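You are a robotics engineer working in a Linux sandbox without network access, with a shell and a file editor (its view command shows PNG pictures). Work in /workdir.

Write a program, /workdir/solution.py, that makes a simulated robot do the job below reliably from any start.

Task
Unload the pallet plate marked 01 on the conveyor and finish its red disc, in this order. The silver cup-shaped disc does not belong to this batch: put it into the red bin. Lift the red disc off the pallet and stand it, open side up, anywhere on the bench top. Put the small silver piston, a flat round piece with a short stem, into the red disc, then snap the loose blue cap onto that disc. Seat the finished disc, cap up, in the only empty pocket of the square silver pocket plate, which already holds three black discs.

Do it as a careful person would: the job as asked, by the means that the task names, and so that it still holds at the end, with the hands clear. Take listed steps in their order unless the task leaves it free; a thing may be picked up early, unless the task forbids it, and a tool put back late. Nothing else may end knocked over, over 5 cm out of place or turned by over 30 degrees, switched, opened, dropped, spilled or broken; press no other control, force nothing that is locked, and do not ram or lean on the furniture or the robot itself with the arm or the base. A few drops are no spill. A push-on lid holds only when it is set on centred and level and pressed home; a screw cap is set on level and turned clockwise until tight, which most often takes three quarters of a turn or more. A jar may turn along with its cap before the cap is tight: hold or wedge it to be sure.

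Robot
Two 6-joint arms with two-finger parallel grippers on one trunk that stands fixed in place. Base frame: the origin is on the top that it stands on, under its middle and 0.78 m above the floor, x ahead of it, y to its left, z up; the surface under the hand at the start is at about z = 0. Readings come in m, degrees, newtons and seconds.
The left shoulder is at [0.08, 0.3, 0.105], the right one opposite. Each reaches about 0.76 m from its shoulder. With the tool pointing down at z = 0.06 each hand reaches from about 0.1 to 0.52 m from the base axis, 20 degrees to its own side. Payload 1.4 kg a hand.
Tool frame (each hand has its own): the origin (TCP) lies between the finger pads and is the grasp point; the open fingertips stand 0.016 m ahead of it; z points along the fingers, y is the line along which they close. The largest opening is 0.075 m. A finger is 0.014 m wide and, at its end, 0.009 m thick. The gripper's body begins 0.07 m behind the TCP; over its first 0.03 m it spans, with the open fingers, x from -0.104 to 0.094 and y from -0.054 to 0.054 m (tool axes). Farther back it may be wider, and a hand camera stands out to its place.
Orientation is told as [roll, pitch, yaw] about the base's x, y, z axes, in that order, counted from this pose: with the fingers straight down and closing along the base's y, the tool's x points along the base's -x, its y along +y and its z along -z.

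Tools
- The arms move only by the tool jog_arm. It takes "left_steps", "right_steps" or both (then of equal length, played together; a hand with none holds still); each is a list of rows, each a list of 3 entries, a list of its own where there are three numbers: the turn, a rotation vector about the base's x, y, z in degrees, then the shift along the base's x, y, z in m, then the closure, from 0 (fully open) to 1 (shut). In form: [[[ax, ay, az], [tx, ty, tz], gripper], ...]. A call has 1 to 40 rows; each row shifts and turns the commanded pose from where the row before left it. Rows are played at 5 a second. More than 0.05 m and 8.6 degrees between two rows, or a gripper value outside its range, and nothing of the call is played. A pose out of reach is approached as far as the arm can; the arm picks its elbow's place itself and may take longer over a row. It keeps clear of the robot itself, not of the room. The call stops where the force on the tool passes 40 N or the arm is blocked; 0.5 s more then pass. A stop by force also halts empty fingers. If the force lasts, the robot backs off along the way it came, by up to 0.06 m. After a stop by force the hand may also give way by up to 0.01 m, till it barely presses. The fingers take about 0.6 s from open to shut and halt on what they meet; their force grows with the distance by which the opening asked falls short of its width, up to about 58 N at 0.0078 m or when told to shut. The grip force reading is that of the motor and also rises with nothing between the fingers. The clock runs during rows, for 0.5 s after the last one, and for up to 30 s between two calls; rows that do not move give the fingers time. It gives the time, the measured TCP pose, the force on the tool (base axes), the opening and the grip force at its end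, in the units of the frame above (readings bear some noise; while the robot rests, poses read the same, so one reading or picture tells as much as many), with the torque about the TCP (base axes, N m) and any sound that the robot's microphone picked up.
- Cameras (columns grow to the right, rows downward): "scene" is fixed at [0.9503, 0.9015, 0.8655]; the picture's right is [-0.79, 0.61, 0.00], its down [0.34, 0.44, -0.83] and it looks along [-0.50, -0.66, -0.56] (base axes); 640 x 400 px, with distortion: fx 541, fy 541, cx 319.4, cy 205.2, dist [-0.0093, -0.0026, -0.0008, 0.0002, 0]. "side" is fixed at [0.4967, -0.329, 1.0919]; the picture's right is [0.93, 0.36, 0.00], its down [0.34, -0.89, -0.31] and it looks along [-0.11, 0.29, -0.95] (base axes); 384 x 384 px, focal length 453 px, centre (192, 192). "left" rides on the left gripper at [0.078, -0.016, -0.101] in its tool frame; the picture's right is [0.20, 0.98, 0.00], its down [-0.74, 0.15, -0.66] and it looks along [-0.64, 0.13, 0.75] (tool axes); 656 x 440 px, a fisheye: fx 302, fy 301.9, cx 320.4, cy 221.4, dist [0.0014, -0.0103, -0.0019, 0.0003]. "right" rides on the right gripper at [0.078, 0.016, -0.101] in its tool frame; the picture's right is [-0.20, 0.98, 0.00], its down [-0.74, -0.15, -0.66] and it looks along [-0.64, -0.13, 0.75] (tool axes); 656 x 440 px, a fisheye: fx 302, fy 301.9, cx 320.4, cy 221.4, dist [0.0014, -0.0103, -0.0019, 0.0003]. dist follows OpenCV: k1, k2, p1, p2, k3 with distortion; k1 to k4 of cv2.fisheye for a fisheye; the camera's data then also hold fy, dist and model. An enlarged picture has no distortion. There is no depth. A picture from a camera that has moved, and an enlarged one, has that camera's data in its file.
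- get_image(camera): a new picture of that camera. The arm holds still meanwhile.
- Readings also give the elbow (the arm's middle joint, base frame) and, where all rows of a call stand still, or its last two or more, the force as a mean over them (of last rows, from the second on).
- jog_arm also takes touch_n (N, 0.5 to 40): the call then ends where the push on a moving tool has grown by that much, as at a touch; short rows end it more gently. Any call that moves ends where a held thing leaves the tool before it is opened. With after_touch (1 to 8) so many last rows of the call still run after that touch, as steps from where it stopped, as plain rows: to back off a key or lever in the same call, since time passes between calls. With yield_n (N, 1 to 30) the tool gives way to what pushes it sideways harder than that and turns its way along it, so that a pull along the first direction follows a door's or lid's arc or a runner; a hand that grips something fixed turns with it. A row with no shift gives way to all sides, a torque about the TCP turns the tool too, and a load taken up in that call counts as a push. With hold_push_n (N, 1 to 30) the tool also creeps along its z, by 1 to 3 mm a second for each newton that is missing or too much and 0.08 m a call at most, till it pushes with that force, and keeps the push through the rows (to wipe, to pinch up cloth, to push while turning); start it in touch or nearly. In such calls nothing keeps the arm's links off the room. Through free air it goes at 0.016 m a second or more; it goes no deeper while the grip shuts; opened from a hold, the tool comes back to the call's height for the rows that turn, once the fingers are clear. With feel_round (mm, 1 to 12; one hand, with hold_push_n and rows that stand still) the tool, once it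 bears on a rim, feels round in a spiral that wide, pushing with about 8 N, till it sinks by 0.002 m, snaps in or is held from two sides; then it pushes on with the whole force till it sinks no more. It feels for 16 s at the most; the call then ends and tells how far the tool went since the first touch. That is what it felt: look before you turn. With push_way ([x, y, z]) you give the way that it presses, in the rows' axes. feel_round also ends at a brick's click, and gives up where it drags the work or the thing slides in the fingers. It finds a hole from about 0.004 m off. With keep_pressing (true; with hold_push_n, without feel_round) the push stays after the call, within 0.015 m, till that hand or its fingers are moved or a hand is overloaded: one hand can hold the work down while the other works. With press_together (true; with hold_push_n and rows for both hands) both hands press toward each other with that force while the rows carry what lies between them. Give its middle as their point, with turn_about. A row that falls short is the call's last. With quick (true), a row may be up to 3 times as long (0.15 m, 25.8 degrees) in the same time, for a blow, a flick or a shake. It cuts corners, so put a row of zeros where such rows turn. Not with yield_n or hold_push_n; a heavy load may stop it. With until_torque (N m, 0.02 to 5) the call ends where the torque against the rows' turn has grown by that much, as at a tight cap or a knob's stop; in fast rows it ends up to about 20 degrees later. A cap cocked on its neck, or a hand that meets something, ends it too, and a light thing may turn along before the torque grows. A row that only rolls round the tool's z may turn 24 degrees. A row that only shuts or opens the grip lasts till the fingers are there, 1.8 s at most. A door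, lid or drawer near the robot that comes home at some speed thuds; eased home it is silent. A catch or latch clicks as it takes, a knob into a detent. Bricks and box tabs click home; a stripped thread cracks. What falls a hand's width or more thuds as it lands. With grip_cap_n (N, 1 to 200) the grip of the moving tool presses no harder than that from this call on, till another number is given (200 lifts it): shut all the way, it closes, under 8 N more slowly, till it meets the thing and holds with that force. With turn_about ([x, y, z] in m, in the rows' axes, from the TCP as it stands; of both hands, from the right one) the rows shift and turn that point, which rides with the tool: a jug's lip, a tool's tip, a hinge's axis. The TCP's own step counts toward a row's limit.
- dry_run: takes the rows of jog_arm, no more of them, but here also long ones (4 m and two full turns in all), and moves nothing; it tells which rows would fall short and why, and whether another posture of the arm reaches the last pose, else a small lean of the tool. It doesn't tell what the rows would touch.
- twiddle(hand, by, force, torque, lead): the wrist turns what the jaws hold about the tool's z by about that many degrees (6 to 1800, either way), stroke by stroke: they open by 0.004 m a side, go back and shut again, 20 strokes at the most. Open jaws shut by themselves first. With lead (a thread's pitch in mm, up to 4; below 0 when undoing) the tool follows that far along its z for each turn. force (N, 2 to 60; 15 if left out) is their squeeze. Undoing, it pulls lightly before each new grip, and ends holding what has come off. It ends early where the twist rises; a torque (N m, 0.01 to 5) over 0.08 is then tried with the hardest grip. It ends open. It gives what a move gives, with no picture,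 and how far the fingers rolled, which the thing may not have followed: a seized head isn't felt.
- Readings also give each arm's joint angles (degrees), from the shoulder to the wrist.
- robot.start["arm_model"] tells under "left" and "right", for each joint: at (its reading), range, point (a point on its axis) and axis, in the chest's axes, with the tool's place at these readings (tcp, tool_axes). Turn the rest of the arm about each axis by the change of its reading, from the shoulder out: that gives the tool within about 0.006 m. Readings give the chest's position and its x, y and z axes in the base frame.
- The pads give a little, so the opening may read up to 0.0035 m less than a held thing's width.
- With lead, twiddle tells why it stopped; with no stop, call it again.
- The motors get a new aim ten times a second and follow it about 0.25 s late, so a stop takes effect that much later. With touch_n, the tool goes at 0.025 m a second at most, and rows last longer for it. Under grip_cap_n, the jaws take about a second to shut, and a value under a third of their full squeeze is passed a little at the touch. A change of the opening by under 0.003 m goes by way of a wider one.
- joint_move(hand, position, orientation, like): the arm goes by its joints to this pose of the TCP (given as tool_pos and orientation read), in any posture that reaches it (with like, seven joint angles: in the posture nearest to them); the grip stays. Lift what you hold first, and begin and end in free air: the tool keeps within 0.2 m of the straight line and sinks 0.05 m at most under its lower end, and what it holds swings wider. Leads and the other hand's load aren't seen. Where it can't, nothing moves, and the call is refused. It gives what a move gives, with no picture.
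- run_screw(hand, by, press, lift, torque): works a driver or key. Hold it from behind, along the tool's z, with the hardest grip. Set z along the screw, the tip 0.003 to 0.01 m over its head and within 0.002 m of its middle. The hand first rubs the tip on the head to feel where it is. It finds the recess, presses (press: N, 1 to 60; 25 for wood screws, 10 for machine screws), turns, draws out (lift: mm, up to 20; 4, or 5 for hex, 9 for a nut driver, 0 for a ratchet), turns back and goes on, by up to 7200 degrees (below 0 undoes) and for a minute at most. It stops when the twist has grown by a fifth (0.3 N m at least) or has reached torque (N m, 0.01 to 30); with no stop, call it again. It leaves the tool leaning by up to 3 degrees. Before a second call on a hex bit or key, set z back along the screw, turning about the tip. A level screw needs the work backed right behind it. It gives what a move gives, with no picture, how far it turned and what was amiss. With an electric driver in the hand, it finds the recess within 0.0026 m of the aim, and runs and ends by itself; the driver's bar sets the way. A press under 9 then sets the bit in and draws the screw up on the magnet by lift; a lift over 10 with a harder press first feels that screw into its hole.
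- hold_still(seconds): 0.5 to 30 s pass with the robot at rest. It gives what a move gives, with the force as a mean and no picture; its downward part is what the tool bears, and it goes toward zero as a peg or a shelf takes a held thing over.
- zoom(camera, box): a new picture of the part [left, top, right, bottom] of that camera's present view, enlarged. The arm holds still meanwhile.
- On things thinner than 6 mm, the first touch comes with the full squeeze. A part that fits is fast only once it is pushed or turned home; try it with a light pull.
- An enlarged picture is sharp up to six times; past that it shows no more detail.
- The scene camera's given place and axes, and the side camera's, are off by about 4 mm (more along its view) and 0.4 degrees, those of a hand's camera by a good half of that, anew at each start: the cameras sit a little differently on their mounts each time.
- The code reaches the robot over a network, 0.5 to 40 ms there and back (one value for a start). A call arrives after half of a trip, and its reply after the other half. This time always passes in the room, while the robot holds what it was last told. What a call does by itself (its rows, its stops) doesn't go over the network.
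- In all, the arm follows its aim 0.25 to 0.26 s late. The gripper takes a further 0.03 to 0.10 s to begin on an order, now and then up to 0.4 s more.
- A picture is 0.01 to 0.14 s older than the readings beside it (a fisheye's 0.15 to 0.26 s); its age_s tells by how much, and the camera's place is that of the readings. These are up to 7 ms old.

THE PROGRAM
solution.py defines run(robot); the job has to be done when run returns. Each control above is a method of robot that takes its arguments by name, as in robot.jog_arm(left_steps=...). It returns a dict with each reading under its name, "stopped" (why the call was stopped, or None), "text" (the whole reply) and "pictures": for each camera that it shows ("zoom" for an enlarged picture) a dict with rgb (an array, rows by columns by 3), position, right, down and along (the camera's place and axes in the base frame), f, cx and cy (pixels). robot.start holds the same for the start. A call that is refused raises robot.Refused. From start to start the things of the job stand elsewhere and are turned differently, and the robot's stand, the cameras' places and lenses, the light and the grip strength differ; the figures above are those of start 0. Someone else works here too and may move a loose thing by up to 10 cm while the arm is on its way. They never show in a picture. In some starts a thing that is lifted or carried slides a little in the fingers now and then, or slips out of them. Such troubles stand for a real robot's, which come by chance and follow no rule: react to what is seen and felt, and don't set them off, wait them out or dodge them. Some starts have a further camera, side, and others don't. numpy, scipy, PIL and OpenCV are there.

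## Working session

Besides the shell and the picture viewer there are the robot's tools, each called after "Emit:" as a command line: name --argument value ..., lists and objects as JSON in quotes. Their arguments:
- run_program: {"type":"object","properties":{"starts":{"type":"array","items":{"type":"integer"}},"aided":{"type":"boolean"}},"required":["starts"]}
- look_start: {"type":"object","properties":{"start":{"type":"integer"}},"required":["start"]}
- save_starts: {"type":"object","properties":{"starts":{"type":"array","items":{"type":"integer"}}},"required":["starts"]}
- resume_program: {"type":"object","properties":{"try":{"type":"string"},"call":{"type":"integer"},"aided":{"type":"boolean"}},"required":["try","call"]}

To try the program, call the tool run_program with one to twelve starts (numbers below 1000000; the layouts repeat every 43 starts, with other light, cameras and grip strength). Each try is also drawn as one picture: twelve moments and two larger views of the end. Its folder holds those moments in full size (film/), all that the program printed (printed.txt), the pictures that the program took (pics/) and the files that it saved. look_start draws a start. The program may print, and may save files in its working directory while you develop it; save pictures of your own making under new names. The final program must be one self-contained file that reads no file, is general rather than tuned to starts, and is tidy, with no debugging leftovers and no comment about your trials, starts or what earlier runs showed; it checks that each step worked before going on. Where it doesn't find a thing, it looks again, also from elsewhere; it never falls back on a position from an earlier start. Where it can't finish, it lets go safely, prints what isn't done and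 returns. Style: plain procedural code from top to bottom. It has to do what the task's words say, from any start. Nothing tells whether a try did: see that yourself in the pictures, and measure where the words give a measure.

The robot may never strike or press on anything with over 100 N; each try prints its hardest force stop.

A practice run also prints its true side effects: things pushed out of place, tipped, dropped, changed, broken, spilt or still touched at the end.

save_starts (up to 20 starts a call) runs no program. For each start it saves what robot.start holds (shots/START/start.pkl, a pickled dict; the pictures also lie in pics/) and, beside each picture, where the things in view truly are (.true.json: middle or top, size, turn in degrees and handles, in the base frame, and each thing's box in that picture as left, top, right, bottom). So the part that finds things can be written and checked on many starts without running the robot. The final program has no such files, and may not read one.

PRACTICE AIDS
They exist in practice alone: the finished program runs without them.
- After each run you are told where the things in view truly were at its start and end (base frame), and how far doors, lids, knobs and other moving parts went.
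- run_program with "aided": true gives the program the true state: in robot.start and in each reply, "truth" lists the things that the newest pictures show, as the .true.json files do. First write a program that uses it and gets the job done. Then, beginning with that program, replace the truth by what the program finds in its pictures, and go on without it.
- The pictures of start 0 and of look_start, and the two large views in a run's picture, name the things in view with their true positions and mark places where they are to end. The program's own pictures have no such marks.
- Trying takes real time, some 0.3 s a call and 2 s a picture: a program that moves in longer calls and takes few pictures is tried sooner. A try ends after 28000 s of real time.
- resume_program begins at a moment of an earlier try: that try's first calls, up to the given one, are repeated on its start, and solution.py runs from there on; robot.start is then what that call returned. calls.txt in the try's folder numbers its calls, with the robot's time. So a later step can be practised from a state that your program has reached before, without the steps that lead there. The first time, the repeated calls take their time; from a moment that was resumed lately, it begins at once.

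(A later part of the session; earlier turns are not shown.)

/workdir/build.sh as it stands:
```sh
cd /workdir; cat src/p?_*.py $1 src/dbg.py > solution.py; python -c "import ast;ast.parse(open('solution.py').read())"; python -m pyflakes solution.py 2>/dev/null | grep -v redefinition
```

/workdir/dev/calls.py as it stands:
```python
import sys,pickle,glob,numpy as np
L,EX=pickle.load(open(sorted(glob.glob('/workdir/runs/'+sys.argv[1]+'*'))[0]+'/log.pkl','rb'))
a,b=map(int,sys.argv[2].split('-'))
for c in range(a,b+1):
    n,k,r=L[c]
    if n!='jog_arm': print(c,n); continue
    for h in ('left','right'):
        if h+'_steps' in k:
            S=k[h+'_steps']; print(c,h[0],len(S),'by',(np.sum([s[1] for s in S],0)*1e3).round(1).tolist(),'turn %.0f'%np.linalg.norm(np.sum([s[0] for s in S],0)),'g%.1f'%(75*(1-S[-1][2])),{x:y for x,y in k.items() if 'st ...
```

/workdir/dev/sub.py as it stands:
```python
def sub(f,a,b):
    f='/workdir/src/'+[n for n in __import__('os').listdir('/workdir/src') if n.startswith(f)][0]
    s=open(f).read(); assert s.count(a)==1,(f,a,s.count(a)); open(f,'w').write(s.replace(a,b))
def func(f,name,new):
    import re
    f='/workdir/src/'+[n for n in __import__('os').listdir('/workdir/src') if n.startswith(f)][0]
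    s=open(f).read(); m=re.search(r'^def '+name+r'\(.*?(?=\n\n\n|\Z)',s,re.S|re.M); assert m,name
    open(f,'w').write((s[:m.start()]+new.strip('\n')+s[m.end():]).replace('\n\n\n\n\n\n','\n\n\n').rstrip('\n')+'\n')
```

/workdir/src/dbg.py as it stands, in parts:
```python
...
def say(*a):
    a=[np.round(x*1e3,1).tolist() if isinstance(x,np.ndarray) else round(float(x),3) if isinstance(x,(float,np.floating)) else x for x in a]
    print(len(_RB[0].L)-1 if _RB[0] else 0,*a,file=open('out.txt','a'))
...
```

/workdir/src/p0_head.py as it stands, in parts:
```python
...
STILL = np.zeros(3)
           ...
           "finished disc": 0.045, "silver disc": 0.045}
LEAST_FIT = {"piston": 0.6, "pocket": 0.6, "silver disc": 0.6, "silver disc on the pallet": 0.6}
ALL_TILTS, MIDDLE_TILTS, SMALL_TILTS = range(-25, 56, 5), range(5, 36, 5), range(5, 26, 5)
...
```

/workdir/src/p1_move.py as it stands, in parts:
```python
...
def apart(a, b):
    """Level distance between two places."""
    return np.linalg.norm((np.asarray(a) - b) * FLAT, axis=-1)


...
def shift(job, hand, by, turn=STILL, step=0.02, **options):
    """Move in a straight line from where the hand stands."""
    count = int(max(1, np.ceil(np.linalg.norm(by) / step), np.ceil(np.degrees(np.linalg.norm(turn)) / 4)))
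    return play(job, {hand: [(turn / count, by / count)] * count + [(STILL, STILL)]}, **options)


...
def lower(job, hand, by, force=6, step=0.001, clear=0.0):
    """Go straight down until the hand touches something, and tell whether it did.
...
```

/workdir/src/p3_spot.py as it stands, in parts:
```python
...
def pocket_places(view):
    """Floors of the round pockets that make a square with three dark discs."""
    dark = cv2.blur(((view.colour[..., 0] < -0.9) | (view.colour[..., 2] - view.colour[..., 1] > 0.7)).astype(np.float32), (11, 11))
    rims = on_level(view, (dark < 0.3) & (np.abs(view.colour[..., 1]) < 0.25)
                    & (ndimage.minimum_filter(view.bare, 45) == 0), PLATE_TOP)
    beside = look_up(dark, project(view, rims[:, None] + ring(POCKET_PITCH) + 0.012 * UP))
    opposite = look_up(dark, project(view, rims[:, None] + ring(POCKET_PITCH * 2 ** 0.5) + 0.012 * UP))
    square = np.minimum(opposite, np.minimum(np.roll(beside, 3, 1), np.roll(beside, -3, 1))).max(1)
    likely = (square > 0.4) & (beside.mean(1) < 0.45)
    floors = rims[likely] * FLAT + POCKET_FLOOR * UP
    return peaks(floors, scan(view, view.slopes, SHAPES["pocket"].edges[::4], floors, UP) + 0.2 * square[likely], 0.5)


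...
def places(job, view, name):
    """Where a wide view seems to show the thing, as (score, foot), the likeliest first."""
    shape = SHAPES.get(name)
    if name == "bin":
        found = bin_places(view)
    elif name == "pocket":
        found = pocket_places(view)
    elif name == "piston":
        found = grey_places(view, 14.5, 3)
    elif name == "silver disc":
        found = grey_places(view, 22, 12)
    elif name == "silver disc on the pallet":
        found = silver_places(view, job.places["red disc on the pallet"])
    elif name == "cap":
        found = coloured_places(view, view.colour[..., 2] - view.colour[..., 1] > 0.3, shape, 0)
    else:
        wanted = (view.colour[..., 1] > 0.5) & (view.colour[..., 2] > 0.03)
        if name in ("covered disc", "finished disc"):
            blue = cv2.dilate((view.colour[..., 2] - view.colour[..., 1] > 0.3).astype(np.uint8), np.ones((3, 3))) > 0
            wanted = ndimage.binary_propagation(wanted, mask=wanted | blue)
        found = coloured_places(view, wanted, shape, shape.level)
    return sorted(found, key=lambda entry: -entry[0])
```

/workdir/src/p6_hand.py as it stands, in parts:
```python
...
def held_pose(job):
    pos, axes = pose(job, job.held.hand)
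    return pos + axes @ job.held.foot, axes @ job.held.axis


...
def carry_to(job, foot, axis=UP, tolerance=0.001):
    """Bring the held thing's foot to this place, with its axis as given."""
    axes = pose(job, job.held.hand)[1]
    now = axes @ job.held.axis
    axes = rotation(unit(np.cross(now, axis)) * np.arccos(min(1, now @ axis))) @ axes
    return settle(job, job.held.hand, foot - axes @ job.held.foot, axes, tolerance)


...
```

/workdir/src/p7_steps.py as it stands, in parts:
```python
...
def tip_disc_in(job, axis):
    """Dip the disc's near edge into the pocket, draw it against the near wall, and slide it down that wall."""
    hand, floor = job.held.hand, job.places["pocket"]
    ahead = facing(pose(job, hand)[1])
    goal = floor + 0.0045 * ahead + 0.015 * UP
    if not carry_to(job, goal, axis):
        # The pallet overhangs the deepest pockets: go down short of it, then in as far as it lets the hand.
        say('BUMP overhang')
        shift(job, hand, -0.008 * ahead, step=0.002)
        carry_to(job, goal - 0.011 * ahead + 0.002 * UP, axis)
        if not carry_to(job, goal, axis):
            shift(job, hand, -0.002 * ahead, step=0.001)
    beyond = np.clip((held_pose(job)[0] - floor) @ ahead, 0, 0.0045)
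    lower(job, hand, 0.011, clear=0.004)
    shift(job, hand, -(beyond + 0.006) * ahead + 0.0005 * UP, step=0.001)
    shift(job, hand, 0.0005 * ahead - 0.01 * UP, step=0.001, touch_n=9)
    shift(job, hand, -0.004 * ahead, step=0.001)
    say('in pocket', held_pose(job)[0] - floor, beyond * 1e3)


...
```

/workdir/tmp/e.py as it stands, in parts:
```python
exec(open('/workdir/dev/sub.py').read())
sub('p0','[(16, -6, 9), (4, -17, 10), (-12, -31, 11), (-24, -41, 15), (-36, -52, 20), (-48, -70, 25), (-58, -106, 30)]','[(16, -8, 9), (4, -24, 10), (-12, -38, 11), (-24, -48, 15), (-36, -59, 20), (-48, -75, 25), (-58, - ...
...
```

```bash
cd /workdir; cat > tmp/e1.py <<'E'
exec(open('/workdir/dev/sub.py').read())
sub('p7','''        if not carry_to(job, goal, axis):
            shift(job, hand, -0.002 * ahead, step=0.001)
    beyond = np.clip((held_pose(job)[0] - floor) @ ahead, 0, 0.0045)
    lower(job, hand, 0.011, clear=0.004)
''','''        shift(job, hand, goal - held_pose(job)[0], step=0.001, touch_n=8)
        shift(job, hand, -0.002 * ahead, step=0.001)
    for _ in range(3):
        foot = held_pose(job)[0]
        lower(job, hand, 0.011, clear=0.004)
        say('lowered', foot - floor, held_pose(job)[0] - floor)
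        if held_pose(job)[0][2] < foot[2] - 0.002:
            break
        shift(job, hand, -0.003 * ahead, step=0.001)
    beyond = np.clip((foot - floor) @ ahead, 0, 0.0045)
''')
sub('p3','''    return sorted(found, key=lambda entry: -entry[0])''','''    return sorted((entry for entry in found if apart(entry[1], STILL) < WORK_RADIUS.get(name, 1)), key=lambda entry: -entry[0])''')
sub('p0','''LEAST_FIT =''','''# Farther from the robot's middle than this stand the other stations, which have parts of a like shape.
WORK_RADIUS = {"pocket": 0.66, "piston": 0.66, "cap": 0.66}
LEAST_FIT =''')
E
python tmp/e1.py; sh build.sh; grep -n "def peaks" -A8 src/p3_spot.py
```

```text
15:def peaks(places, scores, least):
16-    """The best few places that lie apart, each after its score."""
17-    found, scores = [], scores.copy()
18-    while len(found) < 3 and len(scores) and scores.max() > least:
19-        found.append((scores.max(), places[scores.argmax()]))
20-        scores[apart(places, found[-1][1]) < 0.04] = -1
21-    return found
22-
23-
```

```bash
cd /workdir; cat > tmp/e1.py <<'E'
exec(open('/workdir/dev/sub.py').read())
sub('p3','''    likely = (square > 0.4) & (beside.mean(1) < 0.45)''','''    likely = (square > 0.4) & (beside.mean(1) < 0.45) & (apart(rims, STILL) < WORK_RADIUS)''')
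sub('p3','''    return sorted((entry for entry in found if apart(entry[1], STILL) < WORK_RADIUS.get(name, 1)), key=lambda entry: -entry[0])''',
'''    found = [(score, foot) for score, foot in found if name not in ("piston", "cap") or apart(foot, STILL) < WORK_RADIUS]
    return sorted(found, key=lambda entry: -entry[0])''')
sub('p0','''WORK_RADIUS = {"pocket": 0.66, "piston": 0.66, "cap": 0.66}''','WORK_RADIUS = 0.68')
E
python tmp/e1.py; sh build.sh; cat > dev/final.py <<'E'
"""Final build: the sources without the development lines."""
import glob,re,ast
text=''.join(open(f).read() for f in sorted(glob.glob('/workdir/src/p?_*.py')))
lines=[l for l in text.split('\n') if not re.match(r'\s*(say|show|keep|tru)\(',l)]
text='\n'.join(lines).rstrip('\n')+'\n'
text=re.sub(r'\n{4,}','\n\n\n',text)
ast.parse(text)
open('/workdir/tmp/final.py','w').write(text)
print(len(text.split('\n')),'lines; longest',max(map(len,text.split('\n'))))
E
python dev/final.py; python -m pyflakes tmp/final.py; python -m pycodestyle --max-line-length=160 tmp/final.py 2>&1 | head
```

```text
1638 lines; longest 143
python3.13: No module named pycodestyle
python3.13: No module named pyflakes
```

Emit:
run_program --starts '[261,304,57,60,61,62,63,65]' --aided true

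```text
start 261: the program ran to its end; ended at 392 s after 269 calls; force stops 0; side effects: none; picture: runs/044_start261/film.png
truly, at the start (base frame, m): disc middle [0.564, -0.165, 0.161], turned 0.0 degrees; rejects bin middle [0.567, -0.34, 0.025], turned 0.0 degrees; disc middle [0.564, -0.039, 0.161], turned 0.0 degrees; work bench top [0.225, 0.25, 0.0], turned 0.0 degrees; piston middle [0.414, 0.201, 0.008], turned 81.0 degrees; silver plate second pocket top [0.544, -0.027, 0.008], turned 0.0 degrees; conveyor start button middle [0.432, 0.288, 0.06], slid to -0.0 (shut 0.0, open 0.004); belt speed dial middle [0.441, 0.335, 0.064], turned to 0.0 degrees (shut -45.0, open 45.0); conveyor stop button middle [0.432, 0.249, 0.06], slid to -0.0 (shut 0.0, open 0.004); emergency stop middle [0.49, 0.249, 0.081], slid to 0.0 (shut 0.0, open 0.008); destination switch middle [0.443, 0.403, 0.064], turned to -45.0 degrees (shut -45.0, open 45.0); cap middle [0.447, -0.22, 0.004], turned 0.0 degrees; main switch middle [0.496, 0.403, 0.064], turned to 90.0 degrees (shut 0.0, open 90.0); disc tray middle [0.265, 0.4, 0.008], turned 0.0 degrees; pallet gate middle [0.471, 0.5, 0.135], slid to 0.0 (shut 0.0, open 0.024); disc middle [0.544, -0.093, 0.019], turned 0.0 degrees
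truly, at the end (base frame, m): disc middle [0.561, -0.351, 0.016], turned -7.0 degrees; rejects bin middle [0.567, -0.342, 0.025], turned 0.0 degrees; disc middle [0.541, -0.026, 0.021], turned -36.0 degrees; work bench top [0.225, 0.25, 0.0], turned 0.0 degrees; piston middle [0.541, -0.026, 0.021], turned 51.0 degrees; silver plate second pocket top [0.542, -0.027, 0.008], turned 0.0 degrees; disc tray middle [0.265, 0.4, 0.008], turned 0.0 degrees; destination switch middle [0.443, 0.403, 0.064], turned to -45.0 degrees (shut -45.0, open 45.0); pallet gate middle [0.471, 0.5, 0.135], slid to 0.0 (shut 0.0, open 0.024); measure button middle [0.336, 0.61, 0.027], slid to -0.0 (shut 0.0, open 0.004); belt speed dial middle [0.441, 0.335, 0.064], turned to 0.0 degrees (shut -45.0, open 45.0); conveyor start button middle [0.432, 0.288, 0.06], slid to -0.0 (shut 0.0, open 0.004); main switch middle [0.496, 0.403, 0.064], turned to 90.0 degrees (shut 0.0, open 90.0); conveyor stop button middle [0.432, 0.249, 0.06], slid to -0.0 (shut 0.0, open 0.004); emergency stop middle [0.49, 0.249, 0.081], slid to 0.0 (shut 0.0, open 0.008); parts scale middle [0.588, -0.5, 0.009], turned 0.0 degrees
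truly, parts that move: conveyor start button slides from 0 (shut) to 4 (open) mm: -0 at the start, -0 to -0 on the way, -0 at the end; belt speed dial turns from -45 (shut) to 45 (open) degrees: 0 at the start, 0 to 0 on the way, 0 at the end; conveyor stop button slides from 0 (shut) to 4 (open) mm: -0 at the start, -0 to -0 on the way, -0 at the end; emergency stop slides from 0 (shut) to 8 (open) mm: 0 at the start, 0 to 0 on the way, 0 at the end; destination switch turns from -45 (shut) to 45 (open) degrees: -45 at the start, -45 to -45 on the way, -45 at the end; main switch turns from 0 (shut) to 90 (open) degrees: 90 at the start, 90 to 90 on the way, 90 at the end; pallet gate slides from 0 (shut) to 24 (open) mm: 0 at the start, 0 to 0 on the way, 0 at the end; measure button slides from 0 (shut) to 4 (open) mm: -0 at the start, -0 to -0 on the way, -0 at the end

start 304: the program ran to its end; ended at 389 s after 262 calls; force stops 0; side effects: none; picture: runs/044_start304/film.png
truly, at the start (base frame, m): disc middle [0.564, -0.165, 0.161], turned 0.0 degrees; rejects bin middle [0.567, -0.34, 0.025], turned 0.0 degrees; disc middle [0.564, -0.039, 0.161], turned 0.0 degrees; work bench top [0.225, 0.25, 0.0], turned 0.0 degrees; piston middle [0.414, 0.201, 0.008], turned 81.0 degrees; silver plate second pocket top [0.544, -0.027, 0.008], turned 0.0 degrees; conveyor start button middle [0.432, 0.288, 0.06], slid to -0.0 (shut 0.0, open 0.004); belt speed dial middle [0.441, 0.335, 0.064], turned to 0.0 degrees (shut -45.0, open 45.0); conveyor stop button middle [0.432, 0.249, 0.06], slid to -0.0 (shut 0.0, open 0.004); emergency stop middle [0.49, 0.249, 0.081], slid to 0.0 (shut 0.0, open 0.008); destination switch middle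 [0.443, 0.403, 0.064], turned to -45.0 degrees (shut -45.0, open 45.0); cap middle [0.447, -0.22, 0.004], turned 0.0 degrees; main switch middle [0.496, 0.403, 0.064], turned to 90.0 degrees (shut 0.0, open 90.0); disc tray middle [0.265, 0.4, 0.008], turned 0.0 degrees; pallet gate middle [0.471, 0.5, 0.135], slid to 0.0 (shut 0.0, open 0.024); disc middle [0.544, -0.093, 0.019], turned 0.0 degrees
truly, at the end (base frame, m): disc middle [0.559, -0.34, 0.016], turned -34.0 degrees; rejects bin middle [0.567, -0.34, 0.025], turned 0.0 degrees; disc middle [0.545, -0.026, 0.021], turned -35.0 degrees; work bench top [0.225, 0.25, 0.0], turned 0.0 degrees; piston middle [0.544, -0.026, 0.021], turned -8.0 degrees; silver plate second pocket top [0.544, -0.027, 0.008], turned 0.0 degrees; disc tray middle [0.265, 0.4, 0.008], turned 0.0 degrees; destination switch middle [0.443, 0.403, 0.064], turned to -45.0 degrees (shut -45.0, open 45.0); pallet gate middle [0.471, 0.5, 0.135], slid to 0.0 (shut 0.0, open 0.024); belt speed dial middle [0.441, 0.335, 0.064], turned to 0.0 degrees (shut -45.0, open 45.0); conveyor start button middle [0.432, 0.288, 0.06], slid to -0.0 (shut 0.0, open 0.004); main switch middle [0.496, 0.403, 0.064], turned to 90.0 degrees (shut 0.0, open 90.0); conveyor stop button middle [0.432, 0.249, 0.06], slid to -0.0 (shut 0.0, open 0.004); emergency stop middle [0.49, 0.249, 0.081], slid to 0.0 (shut 0.0, open 0.008); parts scale middle [0.588, -0.5, 0.009], turned 0.0 degrees
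truly, parts that move: conveyor start button slides from 0 (shut) to 4 (open) mm: -0 at the start, -0 to -0 on the way, -0 at the end; belt speed dial turns from -45 (shut) to 45 (open) degrees: 0 at the start, 0 to 0 on the way, 0 at the end; conveyor stop button slides from 0 (shut) to 4 (open) mm: -0 at the start, -0 to -0 on the way, -0 at the end; emergency stop slides from 0 (shut) to 8 (open) mm: 0 at the start, 0 to 0 on the way, 0 at the end; destination switch turns from -45 (shut) to 45 (open) degrees: -45 at the start, -45 to -45 on the way, -45 at the end; main switch turns from 0 (shut) to 90 (open) degrees: 90 at the start, 90 to 90 on the way, 90 at the end; pallet gate slides from 0 (shut) to 24 (open) mm: 0 at the start, 0 to 0 on the way, 0 at the end; measure button slides from 0 (shut) to 4 (open) mm: -0 at the start, -0 to -0 on the way, -0 at the end

start 57: the program ran to its end; ended at 327 s after 229 calls; force stops 0; side effects: none; picture: runs/044_start57/film.png
truly, at the start (base frame, m): disc middle [0.514, -0.015, 0.161], turned 0.0 degrees; rejects bin middle [0.26, -0.333, 0.025], turned -112.0 degrees; disc middle [0.514, 0.111, 0.161], turned 0.0 degrees; work bench top [0.175, 0.4, 0.0], turned 0.0 degrees; piston middle [0.213, 0.172, 0.008], turned -23.0 degrees; silver plate second pocket top [0.297, -0.009, 0.008], turned 0.0 degrees; emergency stop middle [0.44, 0.399, 0.081], slid to 0.0 (shut 0.0, open 0.008); conveyor stop button middle [0.382, 0.399, 0.06], slid to -0.0 (shut 0.0, open 0.004); conveyor start button middle [0.382, 0.438, 0.06], slid to -0.0 (shut 0.0, open 0.004); parts scale middle [0.538, -0.35, 0.009], turned 0.0 degrees; belt speed dial middle [0.391, 0.485, 0.064], turned to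 0.0 degrees (shut -45.0, open 45.0); parts scale tare button middle [0.59, -0.412, 0.019], slid to -0.0 (shut 0.0, open 0.002); disc middle [0.363, -0.075, 0.019], turned 0.0 degrees; cap middle [0.2, -0.202, 0.004], turned 0.0 degrees; destination switch middle [0.393, 0.553, 0.064], turned to -45.0 degrees (shut -45.0, open 45.0); main switch middle [0.446, 0.553, 0.064], turned to 90.0 degrees (shut 0.0, open 90.0)
truly, at the end (base frame, m): disc middle [0.253, -0.331, 0.016], turned 4.0 degrees; rejects bin middle [0.26, -0.333, 0.025], turned -112.0 degrees; disc middle [0.297, -0.008, 0.021], turned -66.0 degrees; work bench top [0.175, 0.4, 0.0], turned 0.0 degrees; piston middle [0.297, -0.008, 0.021], turned -36.0 degrees; silver plate second pocket top [0.297, -0.009, 0.008], turned 0.0 degrees; conveyor start button middle [0.382, 0.438, 0.06], slid to -0.0 (shut 0.0, open 0.004); conveyor stop button middle [0.382, 0.399, 0.06], slid to -0.0 (shut 0.0, open 0.004); belt speed dial middle [0.391, 0.485, 0.064], turned to 0.0 degrees (shut -45.0, open 45.0); disc tray middle [0.215, 0.55, 0.008], turned 0.0 degrees; destination switch middle [0.393, 0.553, 0.064], turned to -45.0 degrees (shut -45.0, open 45.0); emergency stop middle [0.44, 0.399, 0.081], slid to 0.0 (shut 0.0, open 0.008); main switch middle [0.446, 0.553, 0.064], turned to 90.0 degrees (shut 0.0, open 90.0); parts scale middle [0.538, -0.35, 0.009], turned 0.0 degrees; disc middle [0.297, -0.075, 0.019], turned 0.0 degrees; parts scale tare button middle [0.59, -0.412, 0.019], slid to -0.0 (shut 0.0, open 0.002)
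truly, parts that move: emergency stop slides from 0 (shut) to 8 (open) mm: 0 at the start, 0 to 0 on the way, 0 at the end; conveyor stop button slides from 0 (shut) to 4 (open) mm: -0 at the start, -0 to -0 on the way, -0 at the end; conveyor start button slides from 0 (shut) to 4 (open) mm: -0 at the start, -0 to -0 on the way, -0 at the end; belt speed dial turns from -45 (shut) to 45 (open) degrees: 0 at the start, 0 to 0 on the way, 0 at the end; parts scale tare button slides from 0 (shut) to 2 (open) mm: -0 at the start, -0 to -0 on the way, -0 at the end; destination switch turns from -45 (shut) to 45 (open) degrees: -45 at the start, -45 to -45 on the way, -45 at the end; main switch turns from 0 (shut) to 90 (open) degrees: 90 at the start, 90 to 90 on the way, 90 at the end; pallet gate slides from 0 (shut) to 24 (open) mm: 0 at the start, 0 to 0 on the way, 0 at the end

start 60: the program ran to its end; ended at 348 s after 252 calls; force stops 0; side effects: none; picture: runs/044_start60/film.png
truly, at the start (base frame, m): disc middle [0.564, -0.265, 0.161], turned 0.0 degrees; rejects bin middle [0.224, -0.336, 0.025], turned 110.0 degrees; disc middle [0.564, -0.139, 0.161], turned 0.0 degrees; work bench top [0.225, 0.15, 0.0], turned 0.0 degrees; piston middle [0.162, 0.093, 0.008], turned 163.0 degrees; silver plate second pocket top [0.347, -0.009, 0.008], turned 0.0 degrees; destination switch middle [0.443, 0.303, 0.064], turned to -45.0 degrees (shut -45.0, open 45.0); belt speed dial middle [0.441, 0.235, 0.064], turned to 0.0 degrees (shut -45.0, open 45.0); main switch middle [0.496, 0.303, 0.064], turned to 90.0 degrees (shut 0.0, open 90.0); pallet gate middle [0.471, 0.4, 0.135], slid to 0.0 (shut 0.0, open 0.024); conveyor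 start button middle [0.432, 0.188, 0.06], slid to -0.0 (shut 0.0, open 0.004); conveyor stop button middle [0.432, 0.149, 0.06], slid to -0.0 (shut 0.0, open 0.004); disc tray middle [0.265, 0.3, 0.008], turned 0.0 degrees; emergency stop middle [0.49, 0.149, 0.081], slid to 0.0 (shut 0.0, open 0.008); cap middle [0.25, -0.202, 0.004], turned 0.0 degrees; pallet plate middle [0.595, -0.202, 0.13], turned 0.0 degrees
truly, at the end (base frame, m): disc middle [0.223, -0.335, 0.016], turned -49.0 degrees; rejects bin middle [0.224, -0.336, 0.025], turned 110.0 degrees; disc middle [0.346, -0.01, 0.021], turned 44.0 degrees; work bench top [0.225, 0.15, 0.0], turned 0.0 degrees; piston middle [0.346, -0.01, 0.021], turned 154.0 degrees; silver plate second pocket top [0.347, -0.009, 0.008], turned 0.0 degrees; measure button middle [0.336, 0.51, 0.027], slid to -0.0 (shut 0.0, open 0.004); disc tray middle [0.265, 0.3, 0.008], turned 0.0 degrees; pallet gate middle [0.471, 0.4, 0.135], slid to 0.0 (shut 0.0, open 0.024); destination switch middle [0.443, 0.303, 0.064], turned to -45.0 degrees (shut -45.0, open 45.0); press ram middle [0.4, 0.7, 0.195], slid to 0.0 (shut 0.0, open 0.066); belt speed dial middle [0.441, 0.235, 0.064], turned to 0.0 degrees (shut -45.0, open 45.0); press lever middle [0.435, 0.655, 0.32], turned to -0.0 degrees (shut 0.0, open 90.0); main switch middle [0.496, 0.303, 0.064], turned to 90.0 degrees (shut 0.0, open 90.0); conveyor start button middle [0.432, 0.188, 0.06], slid to -0.0 (shut 0.0, open 0.004); conveyor stop button middle [0.432, 0.149, 0.06], slid to -0.0 (shut 0.0, open 0.004)
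truly, parts that move: destination switch turns from -45 (shut) to 45 (open) degrees: -45 at the start, -45 to -45 on the way, -45 at the end; belt speed dial turns from -45 (shut) to 45 (open) degrees: 0 at the start, 0 to 0 on the way, 0 at the end; main switch turns from 0 (shut) to 90 (open) degrees: 90 at the start, 90 to 90 on the way, 90 at the end; pallet gate slides from 0 (shut) to 24 (open) mm: 0 at the start, 0 to 0 on the way, 0 at the end; conveyor start button slides from 0 (shut) to 4 (open) mm: -0 at the start, -0 to -0 on the way, -0 at the end; conveyor stop button slides from 0 (shut) to 4 (open) mm: -0 at the start, -0 to -0 on the way, -0 at the end; emergency stop slides from 0 (shut) to 8 (open) mm: 0 at the start, 0 to 0 on the way, 0 at the end; measure button slides from 0 (shut) to 4 (open) mm: -0 at the start, -0 to -0 on the way, -0 at the end

start 61: the program ran to its end; ended at 331 s after 238 calls; force stops 0; side effects: none; picture: runs/044_start61/film.png
truly, at the start (base frame, m): disc middle [0.514, -0.015, 0.161], turned 0.0 degrees; rejects bin middle [0.445, -0.127, 0.025], turned -82.0 degrees; disc middle [0.514, 0.111, 0.161], turned 0.0 degrees; work bench top [0.175, 0.4, 0.0], turned 0.0 degrees; piston middle [0.391, 0.197, 0.008], turned -110.0 degrees; silver plate second pocket top [0.404, 0.123, 0.008], turned 0.0 degrees; emergency stop middle [0.44, 0.399, 0.081], slid to 0.0 (shut 0.0, open 0.008); conveyor stop button middle [0.382, 0.399, 0.06], slid to -0.0 (shut 0.0, open 0.004); conveyor start button middle [0.382, 0.438, 0.06], slid to -0.0 (shut 0.0, open 0.004); parts scale middle [0.538, -0.35, 0.009], turned 0.0 degrees; belt speed dial middle [0.391, 0.485, 0.064], turned to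 0.0 degrees (shut -45.0, open 45.0); cap middle [0.47, 0.123, 0.031], turned 0.0 degrees; disc middle [0.47, 0.123, 0.019], turned 0.0 degrees; pocket plate middle [0.437, 0.09, 0.008], turned 0.0 degrees; parts scale tare button middle [0.59, -0.412, 0.019], slid to -0.0 (shut 0.0, open 0.002); destination switch middle [0.393, 0.553, 0.064], turned to -45.0 degrees (shut -45.0, open 45.0)
truly, at the end (base frame, m): disc middle [0.434, -0.131, 0.016], turned -7.0 degrees; rejects bin middle [0.445, -0.127, 0.025], turned -82.0 degrees; disc middle [0.404, 0.124, 0.021], turned -5.0 degrees; work bench top [0.175, 0.4, 0.0], turned 0.0 degrees; piston middle [0.403, 0.124, 0.021], turned -124.0 degrees; silver plate second pocket top [0.403, 0.123, 0.008], turned 0.0 degrees; conveyor start button middle [0.382, 0.438, 0.06], slid to -0.0 (shut 0.0, open 0.004); conveyor stop button middle [0.382, 0.399, 0.06], slid to -0.0 (shut 0.0, open 0.004); disc tray middle [0.215, 0.55, 0.008], turned 0.0 degrees; belt speed dial middle [0.391, 0.485, 0.064], turned to 0.0 degrees (shut -45.0, open 45.0); destination switch middle [0.393, 0.553, 0.064], turned to -45.0 degrees (shut -45.0, open 45.0); emergency stop middle [0.44, 0.399, 0.081], slid to 0.0 (shut 0.0, open 0.008); main switch middle [0.446, 0.553, 0.064], turned to 90.0 degrees (shut 0.0, open 90.0); pallet gate middle [0.421, 0.65, 0.135], slid to 0.0 (shut 0.0, open 0.024); measure button middle [0.286, 0.76, 0.027], slid to -0.0 (shut 0.0, open 0.004); parts scale middle [0.538, -0.35, 0.009], turned 0.0 degrees
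truly, parts that move: emergency stop slides from 0 (shut) to 8 (open) mm: 0 at the start, 0 to 0 on the way, 0 at the end; conveyor stop button slides from 0 (shut) to 4 (open) mm: -0 at the start, -0 to -0 on the way, -0 at the end; conveyor start button slides from 0 (shut) to 4 (open) mm: -0 at the start, -0 to -0 on the way, -0 at the end; belt speed dial turns from -45 (shut) to 45 (open) degrees: 0 at the start, 0 to 0 on the way, 0 at the end; parts scale tare button slides from 0 (shut) to 2 (open) mm: -0 at the start, -0 to -0 on the way, -0 at the end; destination switch turns from -45 (shut) to 45 (open) degrees: -45 at the start, -45 to -45 on the way, -45 at the end; main switch turns from 0 (shut) to 90 (open) degrees: 90 at the start, 90 to 90 on the way, 90 at the end; pallet gate slides from 0 (shut) to 24 (open) mm: 0 at the start, 0 to 0 on the way, 0 at the end

start 62: the program ran to its end; ended at 276 s after 192 calls; force stops 0; side effects: none; picture: runs/044_start62/film.png
truly, at the start (base frame, m): disc middle [0.564, -0.065, 0.161], turned 0.0 degrees; rejects bin middle [0.37, -0.338, 0.025], turned 55.0 degrees; disc middle [0.564, 0.061, 0.161], turned 0.0 degrees; work bench top [0.225, 0.35, 0.0], turned 0.0 degrees; piston middle [0.223, 0.121, 0.008], turned 115.0 degrees; silver plate second pocket top [0.347, -0.006, 0.008], turned 0.0 degrees; conveyor stop button middle [0.432, 0.349, 0.06], slid to -0.0 (shut 0.0, open 0.004); emergency stop middle [0.49, 0.349, 0.081], slid to 0.0 (shut 0.0, open 0.008); conveyor start button middle [0.432, 0.388, 0.06], slid to -0.0 (shut 0.0, open 0.004); belt speed dial middle [0.441, 0.435, 0.064], turned to 0.0 degrees (shut -45.0, open 45.0); cap middle [0.25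, -0.199, 0.004], turned 0.0 degrees; destination switch middle [0.443, 0.503, 0.064], turned to -45.0 degrees (shut -45.0, open 45.0); main switch middle [0.496, 0.503, 0.064], turned to 90.0 degrees (shut 0.0, open 90.0); parts scale middle [0.588, -0.4, 0.009], turned 0.0 degrees; disc middle [0.413, -0.072, 0.019], turned 0.0 degrees; disc middle [0.347, -0.072, 0.019], turned 0.0 degrees
truly, at the end (base frame, m): disc middle [0.355, -0.336, 0.016], turned -31.0 degrees; rejects bin middle [0.37, -0.338, 0.025], turned 55.0 degrees; disc middle [0.347, -0.007, 0.021], turned 6.0 degrees; work bench top [0.225, 0.35, 0.0], turned 0.0 degrees; piston middle [0.347, -0.007, 0.021], turned 97.0 degrees; silver plate second pocket top [0.347, -0.006, 0.008], turned 0.0 degrees; disc tray middle [0.265, 0.5, 0.008], turned 0.0 degrees; belt speed dial middle [0.441, 0.435, 0.064], turned to 0.0 degrees (shut -45.0, open 45.0); conveyor start button middle [0.432, 0.388, 0.06], slid to -0.0 (shut 0.0, open 0.004); destination switch middle [0.443, 0.503, 0.064], turned to -45.0 degrees (shut -45.0, open 45.0); conveyor stop button middle [0.432, 0.349, 0.06], slid to -0.0 (shut 0.0, open 0.004); emergency stop middle [0.49, 0.349, 0.081], slid to 0.0 (shut 0.0, open 0.008); main switch middle [0.496, 0.503, 0.064], turned to 90.0 degrees (shut 0.0, open 90.0); parts scale middle [0.588, -0.4, 0.009], turned 0.0 degrees; disc middle [0.347, -0.072, 0.019], turned 0.0 degrees
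truly, parts that move: conveyor stop button slides from 0 (shut) to 4 (open) mm: -0 at the start, -0 to -0 on the way, -0 at the end; emergency stop slides from 0 (shut) to 8 (open) mm: 0 at the start, 0 to 0 on the way, 0 at the end; conveyor start button slides from 0 (shut) to 4 (open) mm: -0 at the start, -0 to -0 on the way, -0 at the end; belt speed dial turns from -45 (shut) to 45 (open) degrees: 0 at the start, 0 to 0 on the way, 0 at the end; destination switch turns from -45 (shut) to 45 (open) degrees: -45 at the start, -45 to -45 on the way, -45 at the end; main switch turns from 0 (shut) to 90 (open) degrees: 90 at the start, 90 to 90 on the way, 90 at the end; pallet gate slides from 0 (shut) to 24 (open) mm: 0 at the start, 0 to 0 on the way, 0 at the end; measure button slides from 0 (shut) to 4 (open) mm: -0 at the start, -0 to -0 on the way, -0 at the end

start 63: the program ran to its end; ended at 296 s after 206 calls; force stops 0; side effects: none; picture: runs/044_start63/film.png
truly, at the start (base frame, m): disc middle [0.564, -0.065, 0.161], turned 0.0 degrees; rejects bin middle [0.28, -0.295, 0.025], turned -26.0 degrees; disc middle [0.564, 0.061, 0.161], turned 0.0 degrees; work bench top [0.225, 0.35, 0.0], turned 0.0 degrees; piston middle [0.116, 0.122, 0.008], turned 100.0 degrees; silver plate second pocket top [0.213, 0.073, 0.008], turned 0.0 degrees; conveyor stop button middle [0.432, 0.349, 0.06], slid to -0.0 (shut 0.0, open 0.004); emergency stop middle [0.49, 0.349, 0.081], slid to 0.0 (shut 0.0, open 0.008); conveyor start button middle [0.432, 0.388, 0.06], slid to -0.0 (shut 0.0, open 0.004); belt speed dial middle [0.441, 0.435, 0.064], turned to 0.0 degrees (shut -45.0, open 45.0); destination switch middle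 [0.443, 0.503, 0.064], turned to -45.0 degrees (shut -45.0, open 45.0); main switch middle [0.496, 0.503, 0.064], turned to 90.0 degrees (shut 0.0, open 90.0); parts scale middle [0.588, -0.4, 0.009], turned 0.0 degrees; cap middle [0.279, 0.073, 0.031], turned 0.0 degrees; disc tray middle [0.265, 0.5, 0.008], turned 0.0 degrees; disc middle [0.279, 0.073, 0.019], turned 0.0 degrees
truly, at the end (base frame, m): disc middle [0.27, -0.292, 0.016], turned -54.0 degrees; rejects bin middle [0.28, -0.295, 0.025], turned -26.0 degrees; disc middle [0.213, 0.073, 0.021], turned 9.0 degrees; work bench top [0.225, 0.35, 0.0], turned 0.0 degrees; piston middle [0.213, 0.073, 0.021], turned 69.0 degrees; silver plate second pocket top [0.213, 0.073, 0.008], turned 0.0 degrees; disc tray middle [0.265, 0.5, 0.008], turned 0.0 degrees; belt speed dial middle [0.441, 0.435, 0.064], turned to 0.0 degrees (shut -45.0, open 45.0); conveyor start button middle [0.432, 0.388, 0.06], slid to -0.0 (shut 0.0, open 0.004); conveyor stop button middle [0.432, 0.349, 0.06], slid to -0.0 (shut 0.0, open 0.004); pallet gate middle [0.471, 0.6, 0.135], slid to 0.0 (shut 0.0, open 0.024); emergency stop middle [0.49, 0.349, 0.081], slid to 0.0 (shut 0.0, open 0.008); main switch middle [0.496, 0.503, 0.064], turned to 90.0 degrees (shut 0.0, open 90.0); cap middle [0.213, 0.073, 0.033], turned -4.0 degrees; cap middle [0.279, 0.073, 0.031], turned 0.0 degrees; parts scale middle [0.588, -0.4, 0.009], turned 0.0 degrees
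truly, parts that move: conveyor stop button slides from 0 (shut) to 4 (open) mm: -0 at the start, -0 to -0 on the way, -0 at the end; emergency stop slides from 0 (shut) to 8 (open) mm: 0 at the start, 0 to 0 on the way, 0 at the end; conveyor start button slides from 0 (shut) to 4 (open) mm: -0 at the start, -0 to -0 on the way, -0 at the end; belt speed dial turns from -45 (shut) to 45 (open) degrees: 0 at the start, 0 to 0 on the way, 0 at the end; destination switch turns from -45 (shut) to 45 (open) degrees: -45 at the start, -45 to -45 on the way, -45 at the end; main switch turns from 0 (shut) to 90 (open) degrees: 90 at the start, 90 to 90 on the way, 90 at the end; pallet gate slides from 0 (shut) to 24 (open) mm: 0 at the start, 0 to 0 on the way, 0 at the end

start 65: the program ran to its end; ended at 348 s after 235 calls; force stops 0; side effects: none; picture: runs/044_start65/film.png
truly, at the start (base frame, m): disc middle [0.564, -0.065, 0.161], turned 0.0 degrees; rejects bin middle [0.365, -0.276, 0.025], turned 64.0 degrees; disc middle [0.564, 0.061, 0.161], turned 0.0 degrees; work bench top [0.225, 0.35, 0.0], turned 0.0 degrees; piston middle [0.204, 0.166, 0.008], turned -62.0 degrees; silver plate second pocket top [0.385, 0.073, 0.008], turned 0.0 degrees; conveyor stop button middle [0.432, 0.349, 0.06], slid to -0.0 (shut 0.0, open 0.004); emergency stop middle [0.49, 0.349, 0.081], slid to 0.0 (shut 0.0, open 0.008); conveyor start button middle [0.432, 0.388, 0.06], slid to -0.0 (shut 0.0, open 0.004); belt speed dial middle [0.441, 0.435, 0.064], turned to 0.0 degrees (shut -45.0, open 45.0); destination switch middle [0.443, 0.503, 0.064], turned to -45.0 degrees (shut -45.0, open 45.0); main switch middle [0.496, 0.503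, 0.064], turned to 90.0 degrees (shut 0.0, open 90.0); cap middle [0.288, -0.12, 0.004], turned 0.0 degrees; parts scale middle [0.588, -0.4, 0.009], turned 0.0 degrees; cap middle [0.451, 0.073, 0.031], turned 0.0 degrees; disc middle [0.451, 0.073, 0.019], turned 0.0 degrees
truly, at the end (base frame, m): disc middle [0.361, -0.278, 0.016], turned -167.0 degrees; rejects bin middle [0.365, -0.276, 0.025], turned 64.0 degrees; disc middle [0.384, 0.074, 0.021], turned 41.0 degrees; work bench top [0.225, 0.35, 0.0], turned 0.0 degrees; piston middle [0.384, 0.074, 0.021], turned -51.0 degrees; silver plate second pocket top [0.385, 0.073, 0.008], turned 0.0 degrees; disc tray middle [0.265, 0.5, 0.008], turned 0.0 degrees; conveyor start button middle [0.432, 0.388, 0.06], slid to -0.0 (shut 0.0, open 0.004); conveyor stop button middle [0.432, 0.349, 0.06], slid to -0.0 (shut 0.0, open 0.004); pallet gate middle [0.471, 0.6, 0.135], slid to 0.0 (shut 0.0, open 0.024); emergency stop middle [0.49, 0.349, 0.081], slid to 0.0 (shut 0.0, open 0.008); main switch middle [0.496, 0.503, 0.064], turned to 90.0 degrees (shut 0.0, open 90.0); measure button middle [0.336, 0.71, 0.027], slid to -0.0 (shut 0.0, open 0.004); parts scale middle [0.588, -0.4, 0.009], turned 0.0 degrees; cap middle [0.384, 0.074, 0.033], turned -137.0 degrees
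truly, parts that move: conveyor stop button slides from 0 (shut) to 4 (open) mm: -0 at the start, -0 to -0 on the way, -0 at the end; emergency stop slides from 0 (shut) to 8 (open) mm: 0 at the start, 0 to 0 on the way, 0 at the end; conveyor start button slides from 0 (shut) to 4 (open) mm: -0 at the start, -0 to -0 on the way, -0 at the end; belt speed dial turns from -45 (shut) to 45 (open) degrees: 0 at the start, 0 to 0 on the way, 0 at the end; destination switch turns from -45 (shut) to 45 (open) degrees: -45 at the start, -45 to -45 on the way, -45 at the end; main switch turns from 0 (shut) to 90 (open) degrees: 90 at the start, 90 to 90 on the way, 90 at the end; pallet gate slides from 0 (shut) to 24 (open) mm: 0 at the start, 0 to 0 on the way, 0 at the end; measure button slides from 0 (shut) to 4 (open) mm: -0 at the start, -0 to -0 on the way, -0 at the end
```

```bash
cd /workdir; python dev/sum.py 044; for s in 261 304; do grep "BUMP\|lowered\|in pocket" runs/044_start$s/out.txt; done; cat runs/044_*/printed.txt | head
```

```text
044_start261 11:DISCARD 35:risk0.8 42:STAND down 66:INSERT 69:risk3.5 78:risk3.2 83:risk5.8 84:risk1.7 88:risk2.5 107:reach down tip9 171:SNAP cap4.3F centre pressT 225:SEAT 226:risk1.3 230:risk1.8 232:risk1.5 237:risk1.5 247:risk1.4 254:BUMP-overhang pk[-4.9,1.8,3.4]2.985 | 269 calls 546s
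044_start304 11:DISCARD 41:STAND down 65:INSERT 68:risk3.5 77:risk3.5 82:risk6.0 83:risk2.0 87:risk4.1 down tip9 167:SNAP cap4.5F pressT 210:SEAT 211:risk1.2 216:risk1.6 218:risk1.0 223:risk1.0 234:risk1.0 241:BUMP-overhang pk[-0.1,2.4,4.0]4.5 | 262 calls 536s
044_start57 16:reach 20:DISCARD blk 45:risk0.8 52:STAND down 78:INSERT 88:BUMP-piston 90:INSERT tip8 137:SNAP cap-0.7F centre pressT 192:SEAT pk[0.9,0.2,3.1]4.5 | 229 calls 452s
044_start60 17:DISCARD down 64:DISCARD 88:STAND down 112:INSERT 122:BUMP-piston 124:INSERT tip8 170:SNAP cap5.4F pressT 214:SEAT pk[-1.7,-2.5,6.1]4.5 | 252 calls 499s
044_start61 10:DISCARD 34:risk0.9 41:STAND down 65:INSERT 72:risk0.8 down tip10 157:SNAP cap5.5F pressT 202:SEAT pk[-2.2,-0.1,4.4]4.166 | 238 calls 456s
044_start62 16:DISCARD 47:STAND down 70:INSERT tip9 118:SNAP cap9.7T 154:SEAT pk[1.5,1.3,0.0]4.5 | 192 calls 405s
044_start63 18:DISCARD 49:STAND down 73:INSERT tip9 121:SNAP cap5.3F pressT 167:SEAT pk[-1.2,-0.7,2.6]4.5 | 206 calls 443s
044_start65 10:DISCARD 31:LOST-silver 31:DISCARD 46:thud 75:STAND down 98:INSERT tip9 145:SNAP cap6.9T 190:SEAT pk[-0.1,0.9,3.9]4.5 | 235 calls 536s
254 BUMP overhang
261 lowered [3.0, 1.8, 15.6] [4.7, 2.4, 12.7]
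264 in pocket [-4.9, 1.8, 3.4] 2.985
241 BUMP overhang
250 lowered [4.5, 0.4, 16.6] [9.6, 0.1, 16.6]
254 lowered [7.5, 0.5, 16.1] [8.9, 0.4, 11.5]
257 in pocket [-0.1, 2.4, 4.0] 4.5
```

```bash
cd /workdir; sed -n '/===== discard/,/===== stand/p' runs/044_start65/out.txt | grep -v "      ->" | cut -c1-190 | tail -42; echo; sed -n '/===== discard/,/===== stand/p' runs/044_start60/out.txt | grep -v "      ->" | cut -c1-190 | tail -42
```

```text
10 ===== discard_silver_disc
12 plan left 40 [0] 0.261 0.111 
14 confirm left red disc on the pallet [566.9, 76.5, 148.5] [(0.96, [559.0, 65.0, 149.0])]
15    fit l red disc on the pallet 0.955 [561.9, 64.5, 147.8] ax [0.8, 0.8] d [2.9, -0.8, -1.6] err [-2, 3, -1] 0
16 plan left 40 [0] 0.261 0.111 
16 confirm left silver disc on the pallet None [(0.56, [567.0, -63.0, 149.0]), (0.35, [669.0, -7.0, 149.0]), (0.32, [666.0, 137.0, 149.0])]
17    fit l silver disc on the pallet 0.866 [562.8, -57.8, 151.9] ax [0.5, 0.2] d [-4.0, 5.1, 3.1] err [-1, 7, 3] 0
19 plan right 40 [0] 0.262 0.112 
21 confirm right red disc on the pallet [562.8, 65.0, 148.8] [(0.75, [565.0, 58.0, 137.0])]
22    fit r red disc on the pallet 0.989 [565.5, 59.5, 136.7] ax [1.0, 1.8] d [0.5, 1.2, -0.6] err [1, -1, -12] 0
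22 confirm right silver disc on the pallet [562.5, -57.4, 149.8] [(0.53, [572.0, -59.0, 149.0])]
23    fit r silver disc on the pallet 0.724 [572.1, -58.4, 149.9] ax [-0.6, -0.2] d [-0.1, 1.0, 0.7] err [8, 7, 1] 0
24 plan right 45 [0] 0.293 0.113 
26    fit r silver disc on the pallet 0.724 [576.3, -59.1, 147.6] ax [-0.0, -0.7] d [4.7, -0.7, -1.6] err [12, 6, -1] 0
29 gripped silver disc 0.039 [14.7, 0.0, 24.0]
31 LOST silver disc 0.034
31 ===== discard_silver_disc
33 confirm left silver disc None [(0.52, [50.0, -203.0, 0.0])]
34    fit l silver disc 0.159 [59.5, -167.2, 30.0] ax [-3.2, -21.0] d [9.5, 36.2, 30.0] err [-180, 246, -115] 37
36 confirm right silver disc None []
38 confirm left silver disc None [(0.69, [282.0, -88.0, 0.0]), (0.52, [459.0, -0.0, 0.0])]
39    fit l silver disc 0.558 [291.3, -122.3, -29.0] ax [-0.2, 0.6] d [9.7, -34.5, -29.0] err [-94, -129, -37] 0
41    fit l silver disc 0.384 [495.7, -31.7, -43.7] ax [1.9, 5.7] d [37.0, -31.5, -43.7] err [45, -105, -52] 0
43 confirm right silver disc None [(0.69, [190.0, 168.0, 0.0])]
44    fit r silver disc 0.304 [199.2, 277.7, -80.3] ax [3.8, -7.8] d [9.7, 109.2, -80.3] err [-252, 205, -88] 0
46       # heard: thud | stopped in row 1 (right hand): the held thing left the tool; the commanded pose is now the measured one
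47 confirm left silver disc None [(0.58, [254.0, -60.0, 0.0]), (0.53, [454.0, -1.0, 0.0])]
48    fit l silver disc 0.841 [260.1, -82.7, -6.7] ax [0.5, -1.5] d [6.6, -22.4, -6.7] err [-1, 3, -7] 0
51 plan right 15 [0] 0.114 0.114 
53 confirm right silver disc [256.9, -86.6, -1.7] [(0.68, [273.0, -74.0, 0.0])]
54    fit r silver disc 0.841 [265.2, -77.8, -1.5] ax [2.3, -0.2] d [-7.4, -3.8, -1.5] err [4, 8, -1] 0
55 plan right 15 [0] 0.101 0.101 
58    fit r silver disc 0.913 [269.3, -80.1, 0.9] ax [2.1, -0.2] d [1.8, -1.5, 1.3] err [8, 6, 1] 0
62 gripped silver disc 0.039 [3.9, 0.0, 26.4]
65 plan right 15 [0] 0.087 0.087 
67 confirm right bin [383.0, -272.6, 0.0] [(0.95, [377.0, -275.0, 0.0])]
68 plan right 15 [15] 0.552 0.552 
71 confirm right bin [377.1, -275.1, 0.0] [(0.97, [377.0, -275.0, 0.0])]
75 ===== stand_red_disc

17 ===== discard_silver_disc
19 plan right 35 [0] 0.226 0.106 
21 confirm right red disc on the pallet [563.4, -133.1, 148.1] [(0.84, [560.0, -142.0, 156.0])]
22    fit r red disc on the pallet 0.977 [565.4, -140.6, 152.7] ax [-0.4, 0.0] d [5.8, 1.8, -3.2] err [1, -2, 4] 0
23 plan right 35 [0] 0.226 0.106 
23 confirm right silver disc on the pallet None [(0.48, [564.0, -267.0, 149.0]), (0.4, [673.0, -204.0, 149.0]), (0.31, [693.0, -157.0, 149.0])]
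24    fit r silver disc on the pallet 0.694 [563.6, -266.5, 149.0] ax [3.2, -0.9] d [-0.6, 0.2, -0.5] err [0, -2, 0] 0
25 plan right 30 [0] 0.191 0.101 
27 confirm right red disc on the pallet [566.2, -140.8, 149.5] [(0.92, [562.0, -145.0, 152.0])]
28    fit r red disc on the pallet 0.955 [567.1, -141.7, 149.5] ax [-0.2, 0.4] d [5.1, 3.0, -2.7] err [3, -3, 1] 0
28 confirm right silver disc on the pallet [565.4, -266.3, 149.2] [(0.52, [564.0, -267.0, 149.0]), (0.1, [673.0, -205.0, 149.0])]
29    fit r silver disc on the pallet 0.836 [563.7, -267.6, 150.9] ax [-0.1, 0.4] d [-0.8, -0.2, 1.7] err [0, -3, 2] 0
30 plan right 30 [0] 0.191 0.101 
32    fit r silver disc on the pallet 0.836 [562.3, -267.7, 147.1] ax [0.1, 0.2] d [-0.9, -0.2, -2.3] err [-2, -3, -2] 0
36 gripped silver disc 0.039 [9.6, -0.0, 26.5]
39 plan right 10 [0] 0.086 0.056 
41 confirm right bin [252.2, -458.7, 0.0] [(0.72, [217.0, -339.0, 0.0])]
42 plan right 10 [-45] 0.799 0.769 
45 confirm right bin [216.8, -339.2, 0.0] [(0.89, [211.0, -315.0, 0.0])]
48 confirm right bin [211.0, -314.9, 0.0] [(0.78, [221.0, -345.0, 0.0])]
51 confirm right bin [220.6, -344.9, 0.0] [(0.92, [213.0, -323.0, 0.0])]
53 spot [216.0, -28.0, 0.0]
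56 spot [220.0, -32.0, 0.0]
58    fit r held silver disc 0.96 [213.6, -40.1, 77.1] ax [0.2, 0.8] d [0.7, 0.7, -0.6] err [-3, 3, 2] 1
60       # stopped in row 15 (right hand): the force on the tool changed by as much as was asked; the commanded pose now lies on the row's line, as far along as the tool got
60 set down [221.6, -29.2, 1.5]
63    fit r silver disc 0.957 [221.6, -28.8, 1.4] ax [0.7, 0.5] d [1.6, 3.2, 1.4] err [-4, 4, 1] 0
64 ===== discard_silver_disc
65 plan right 15 [0] 0.067 0.067 
67 confirm right silver disc [222.4, -28.9, 0.4] [(0.73, [224.0, -32.0, 0.0]), (0.3, [158.0, 91.0, 0.0])]
68    fit r silver disc 0.92 [222.2, -28.2, -2.8] ax [0.4, 0.4] d [-1.4, 3.7, -2.8] err [-4, 5, -3] 0
69 plan right 15 [0] 0.067 0.067 
72    fit r silver disc 0.797 [222.4, -29.3, -1.1] ax [0.5, 0.3] d [-0.2, -1.1, -0.1] err [-4, 4, -1] 0
75 gripped silver disc 0.038 [4.1, 0.0, 27.3]
78 plan right 15 [-45] 0.436 0.436 
80 confirm right bin [213.3, -323.3, 0.0] [(0.91, [222.0, -345.0, 0.0])]
81 plan right 10 [-30] 0.703 0.673 
84 confirm right bin [222.0, -344.8, 0.0] [(0.94, [218.0, -335.0, 0.0])]
88 ===== stand_red_disc
```

```bash
cd /workdir; python dev/ov.py 044_start60 41,45,48,51 2 0.8; python dev/calls.py 044_start65 26-33
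```

```text
4
26 zoom
27 r 9 by [59.9, 25.2, -37.4] turn 0 g62.0 {'touch_n': 14} [569.3, -68.9, 168.3] [-1.6, -43.7, 26.1] F [-5.4, -2.3, -2.8] w61.8 0.1 
28 r 2 by [-1.2, 1.2, 0.2] turn 0 g62.0 {'touch_n': 14} [568.3, -68.4, 167.7] [-1.6, -43.6, 26.2] F [0.8, 1.2, 1.1] w61.8 0.0 
29 r 5 by [0.0, 0.0, 0.0] turn 0 g0.0 {'grip_cap_n': 25} [568.7, -67.0, 168.7] [-1.7, -43.5, 26.3] F [-4.3, -2.4, 0.1] w38.7 21.2 
30 r 4 by [0.2, 0.1, 15.0] turn 0 g0.0 {} [568.9, -67.5, 182.4] [-1.7, -43.5, 26.2] F [-5.6, -3.3, -3.9] w37.8 21.0 
31 r 6 by [-59.8, -23.8, 20.9] turn 0 g0.0 {} [509.3, -91.2, 200.9] [-1.8, -43.1, 26.6] F [2.8, 0.9, 0.3] w34.3 25.0 
32 l 23 by [-48.8, -332.7, 1.1] turn 95 g0.0 {} [187.7, 110.6, 201.6] [-1.1, -15.9, -53.3] F [0.7, -0.6, 1.5] w0.1 41.5 
32 r 23 by [-263.3, -319.8, -3.8] turn 63 g0.0 {} [245.4, -411.1, 199.9] [-1.0, -13.4, -30.1] F [-0.6, 1.6, -1.2] w33.1 25.5 
33 get_image
```

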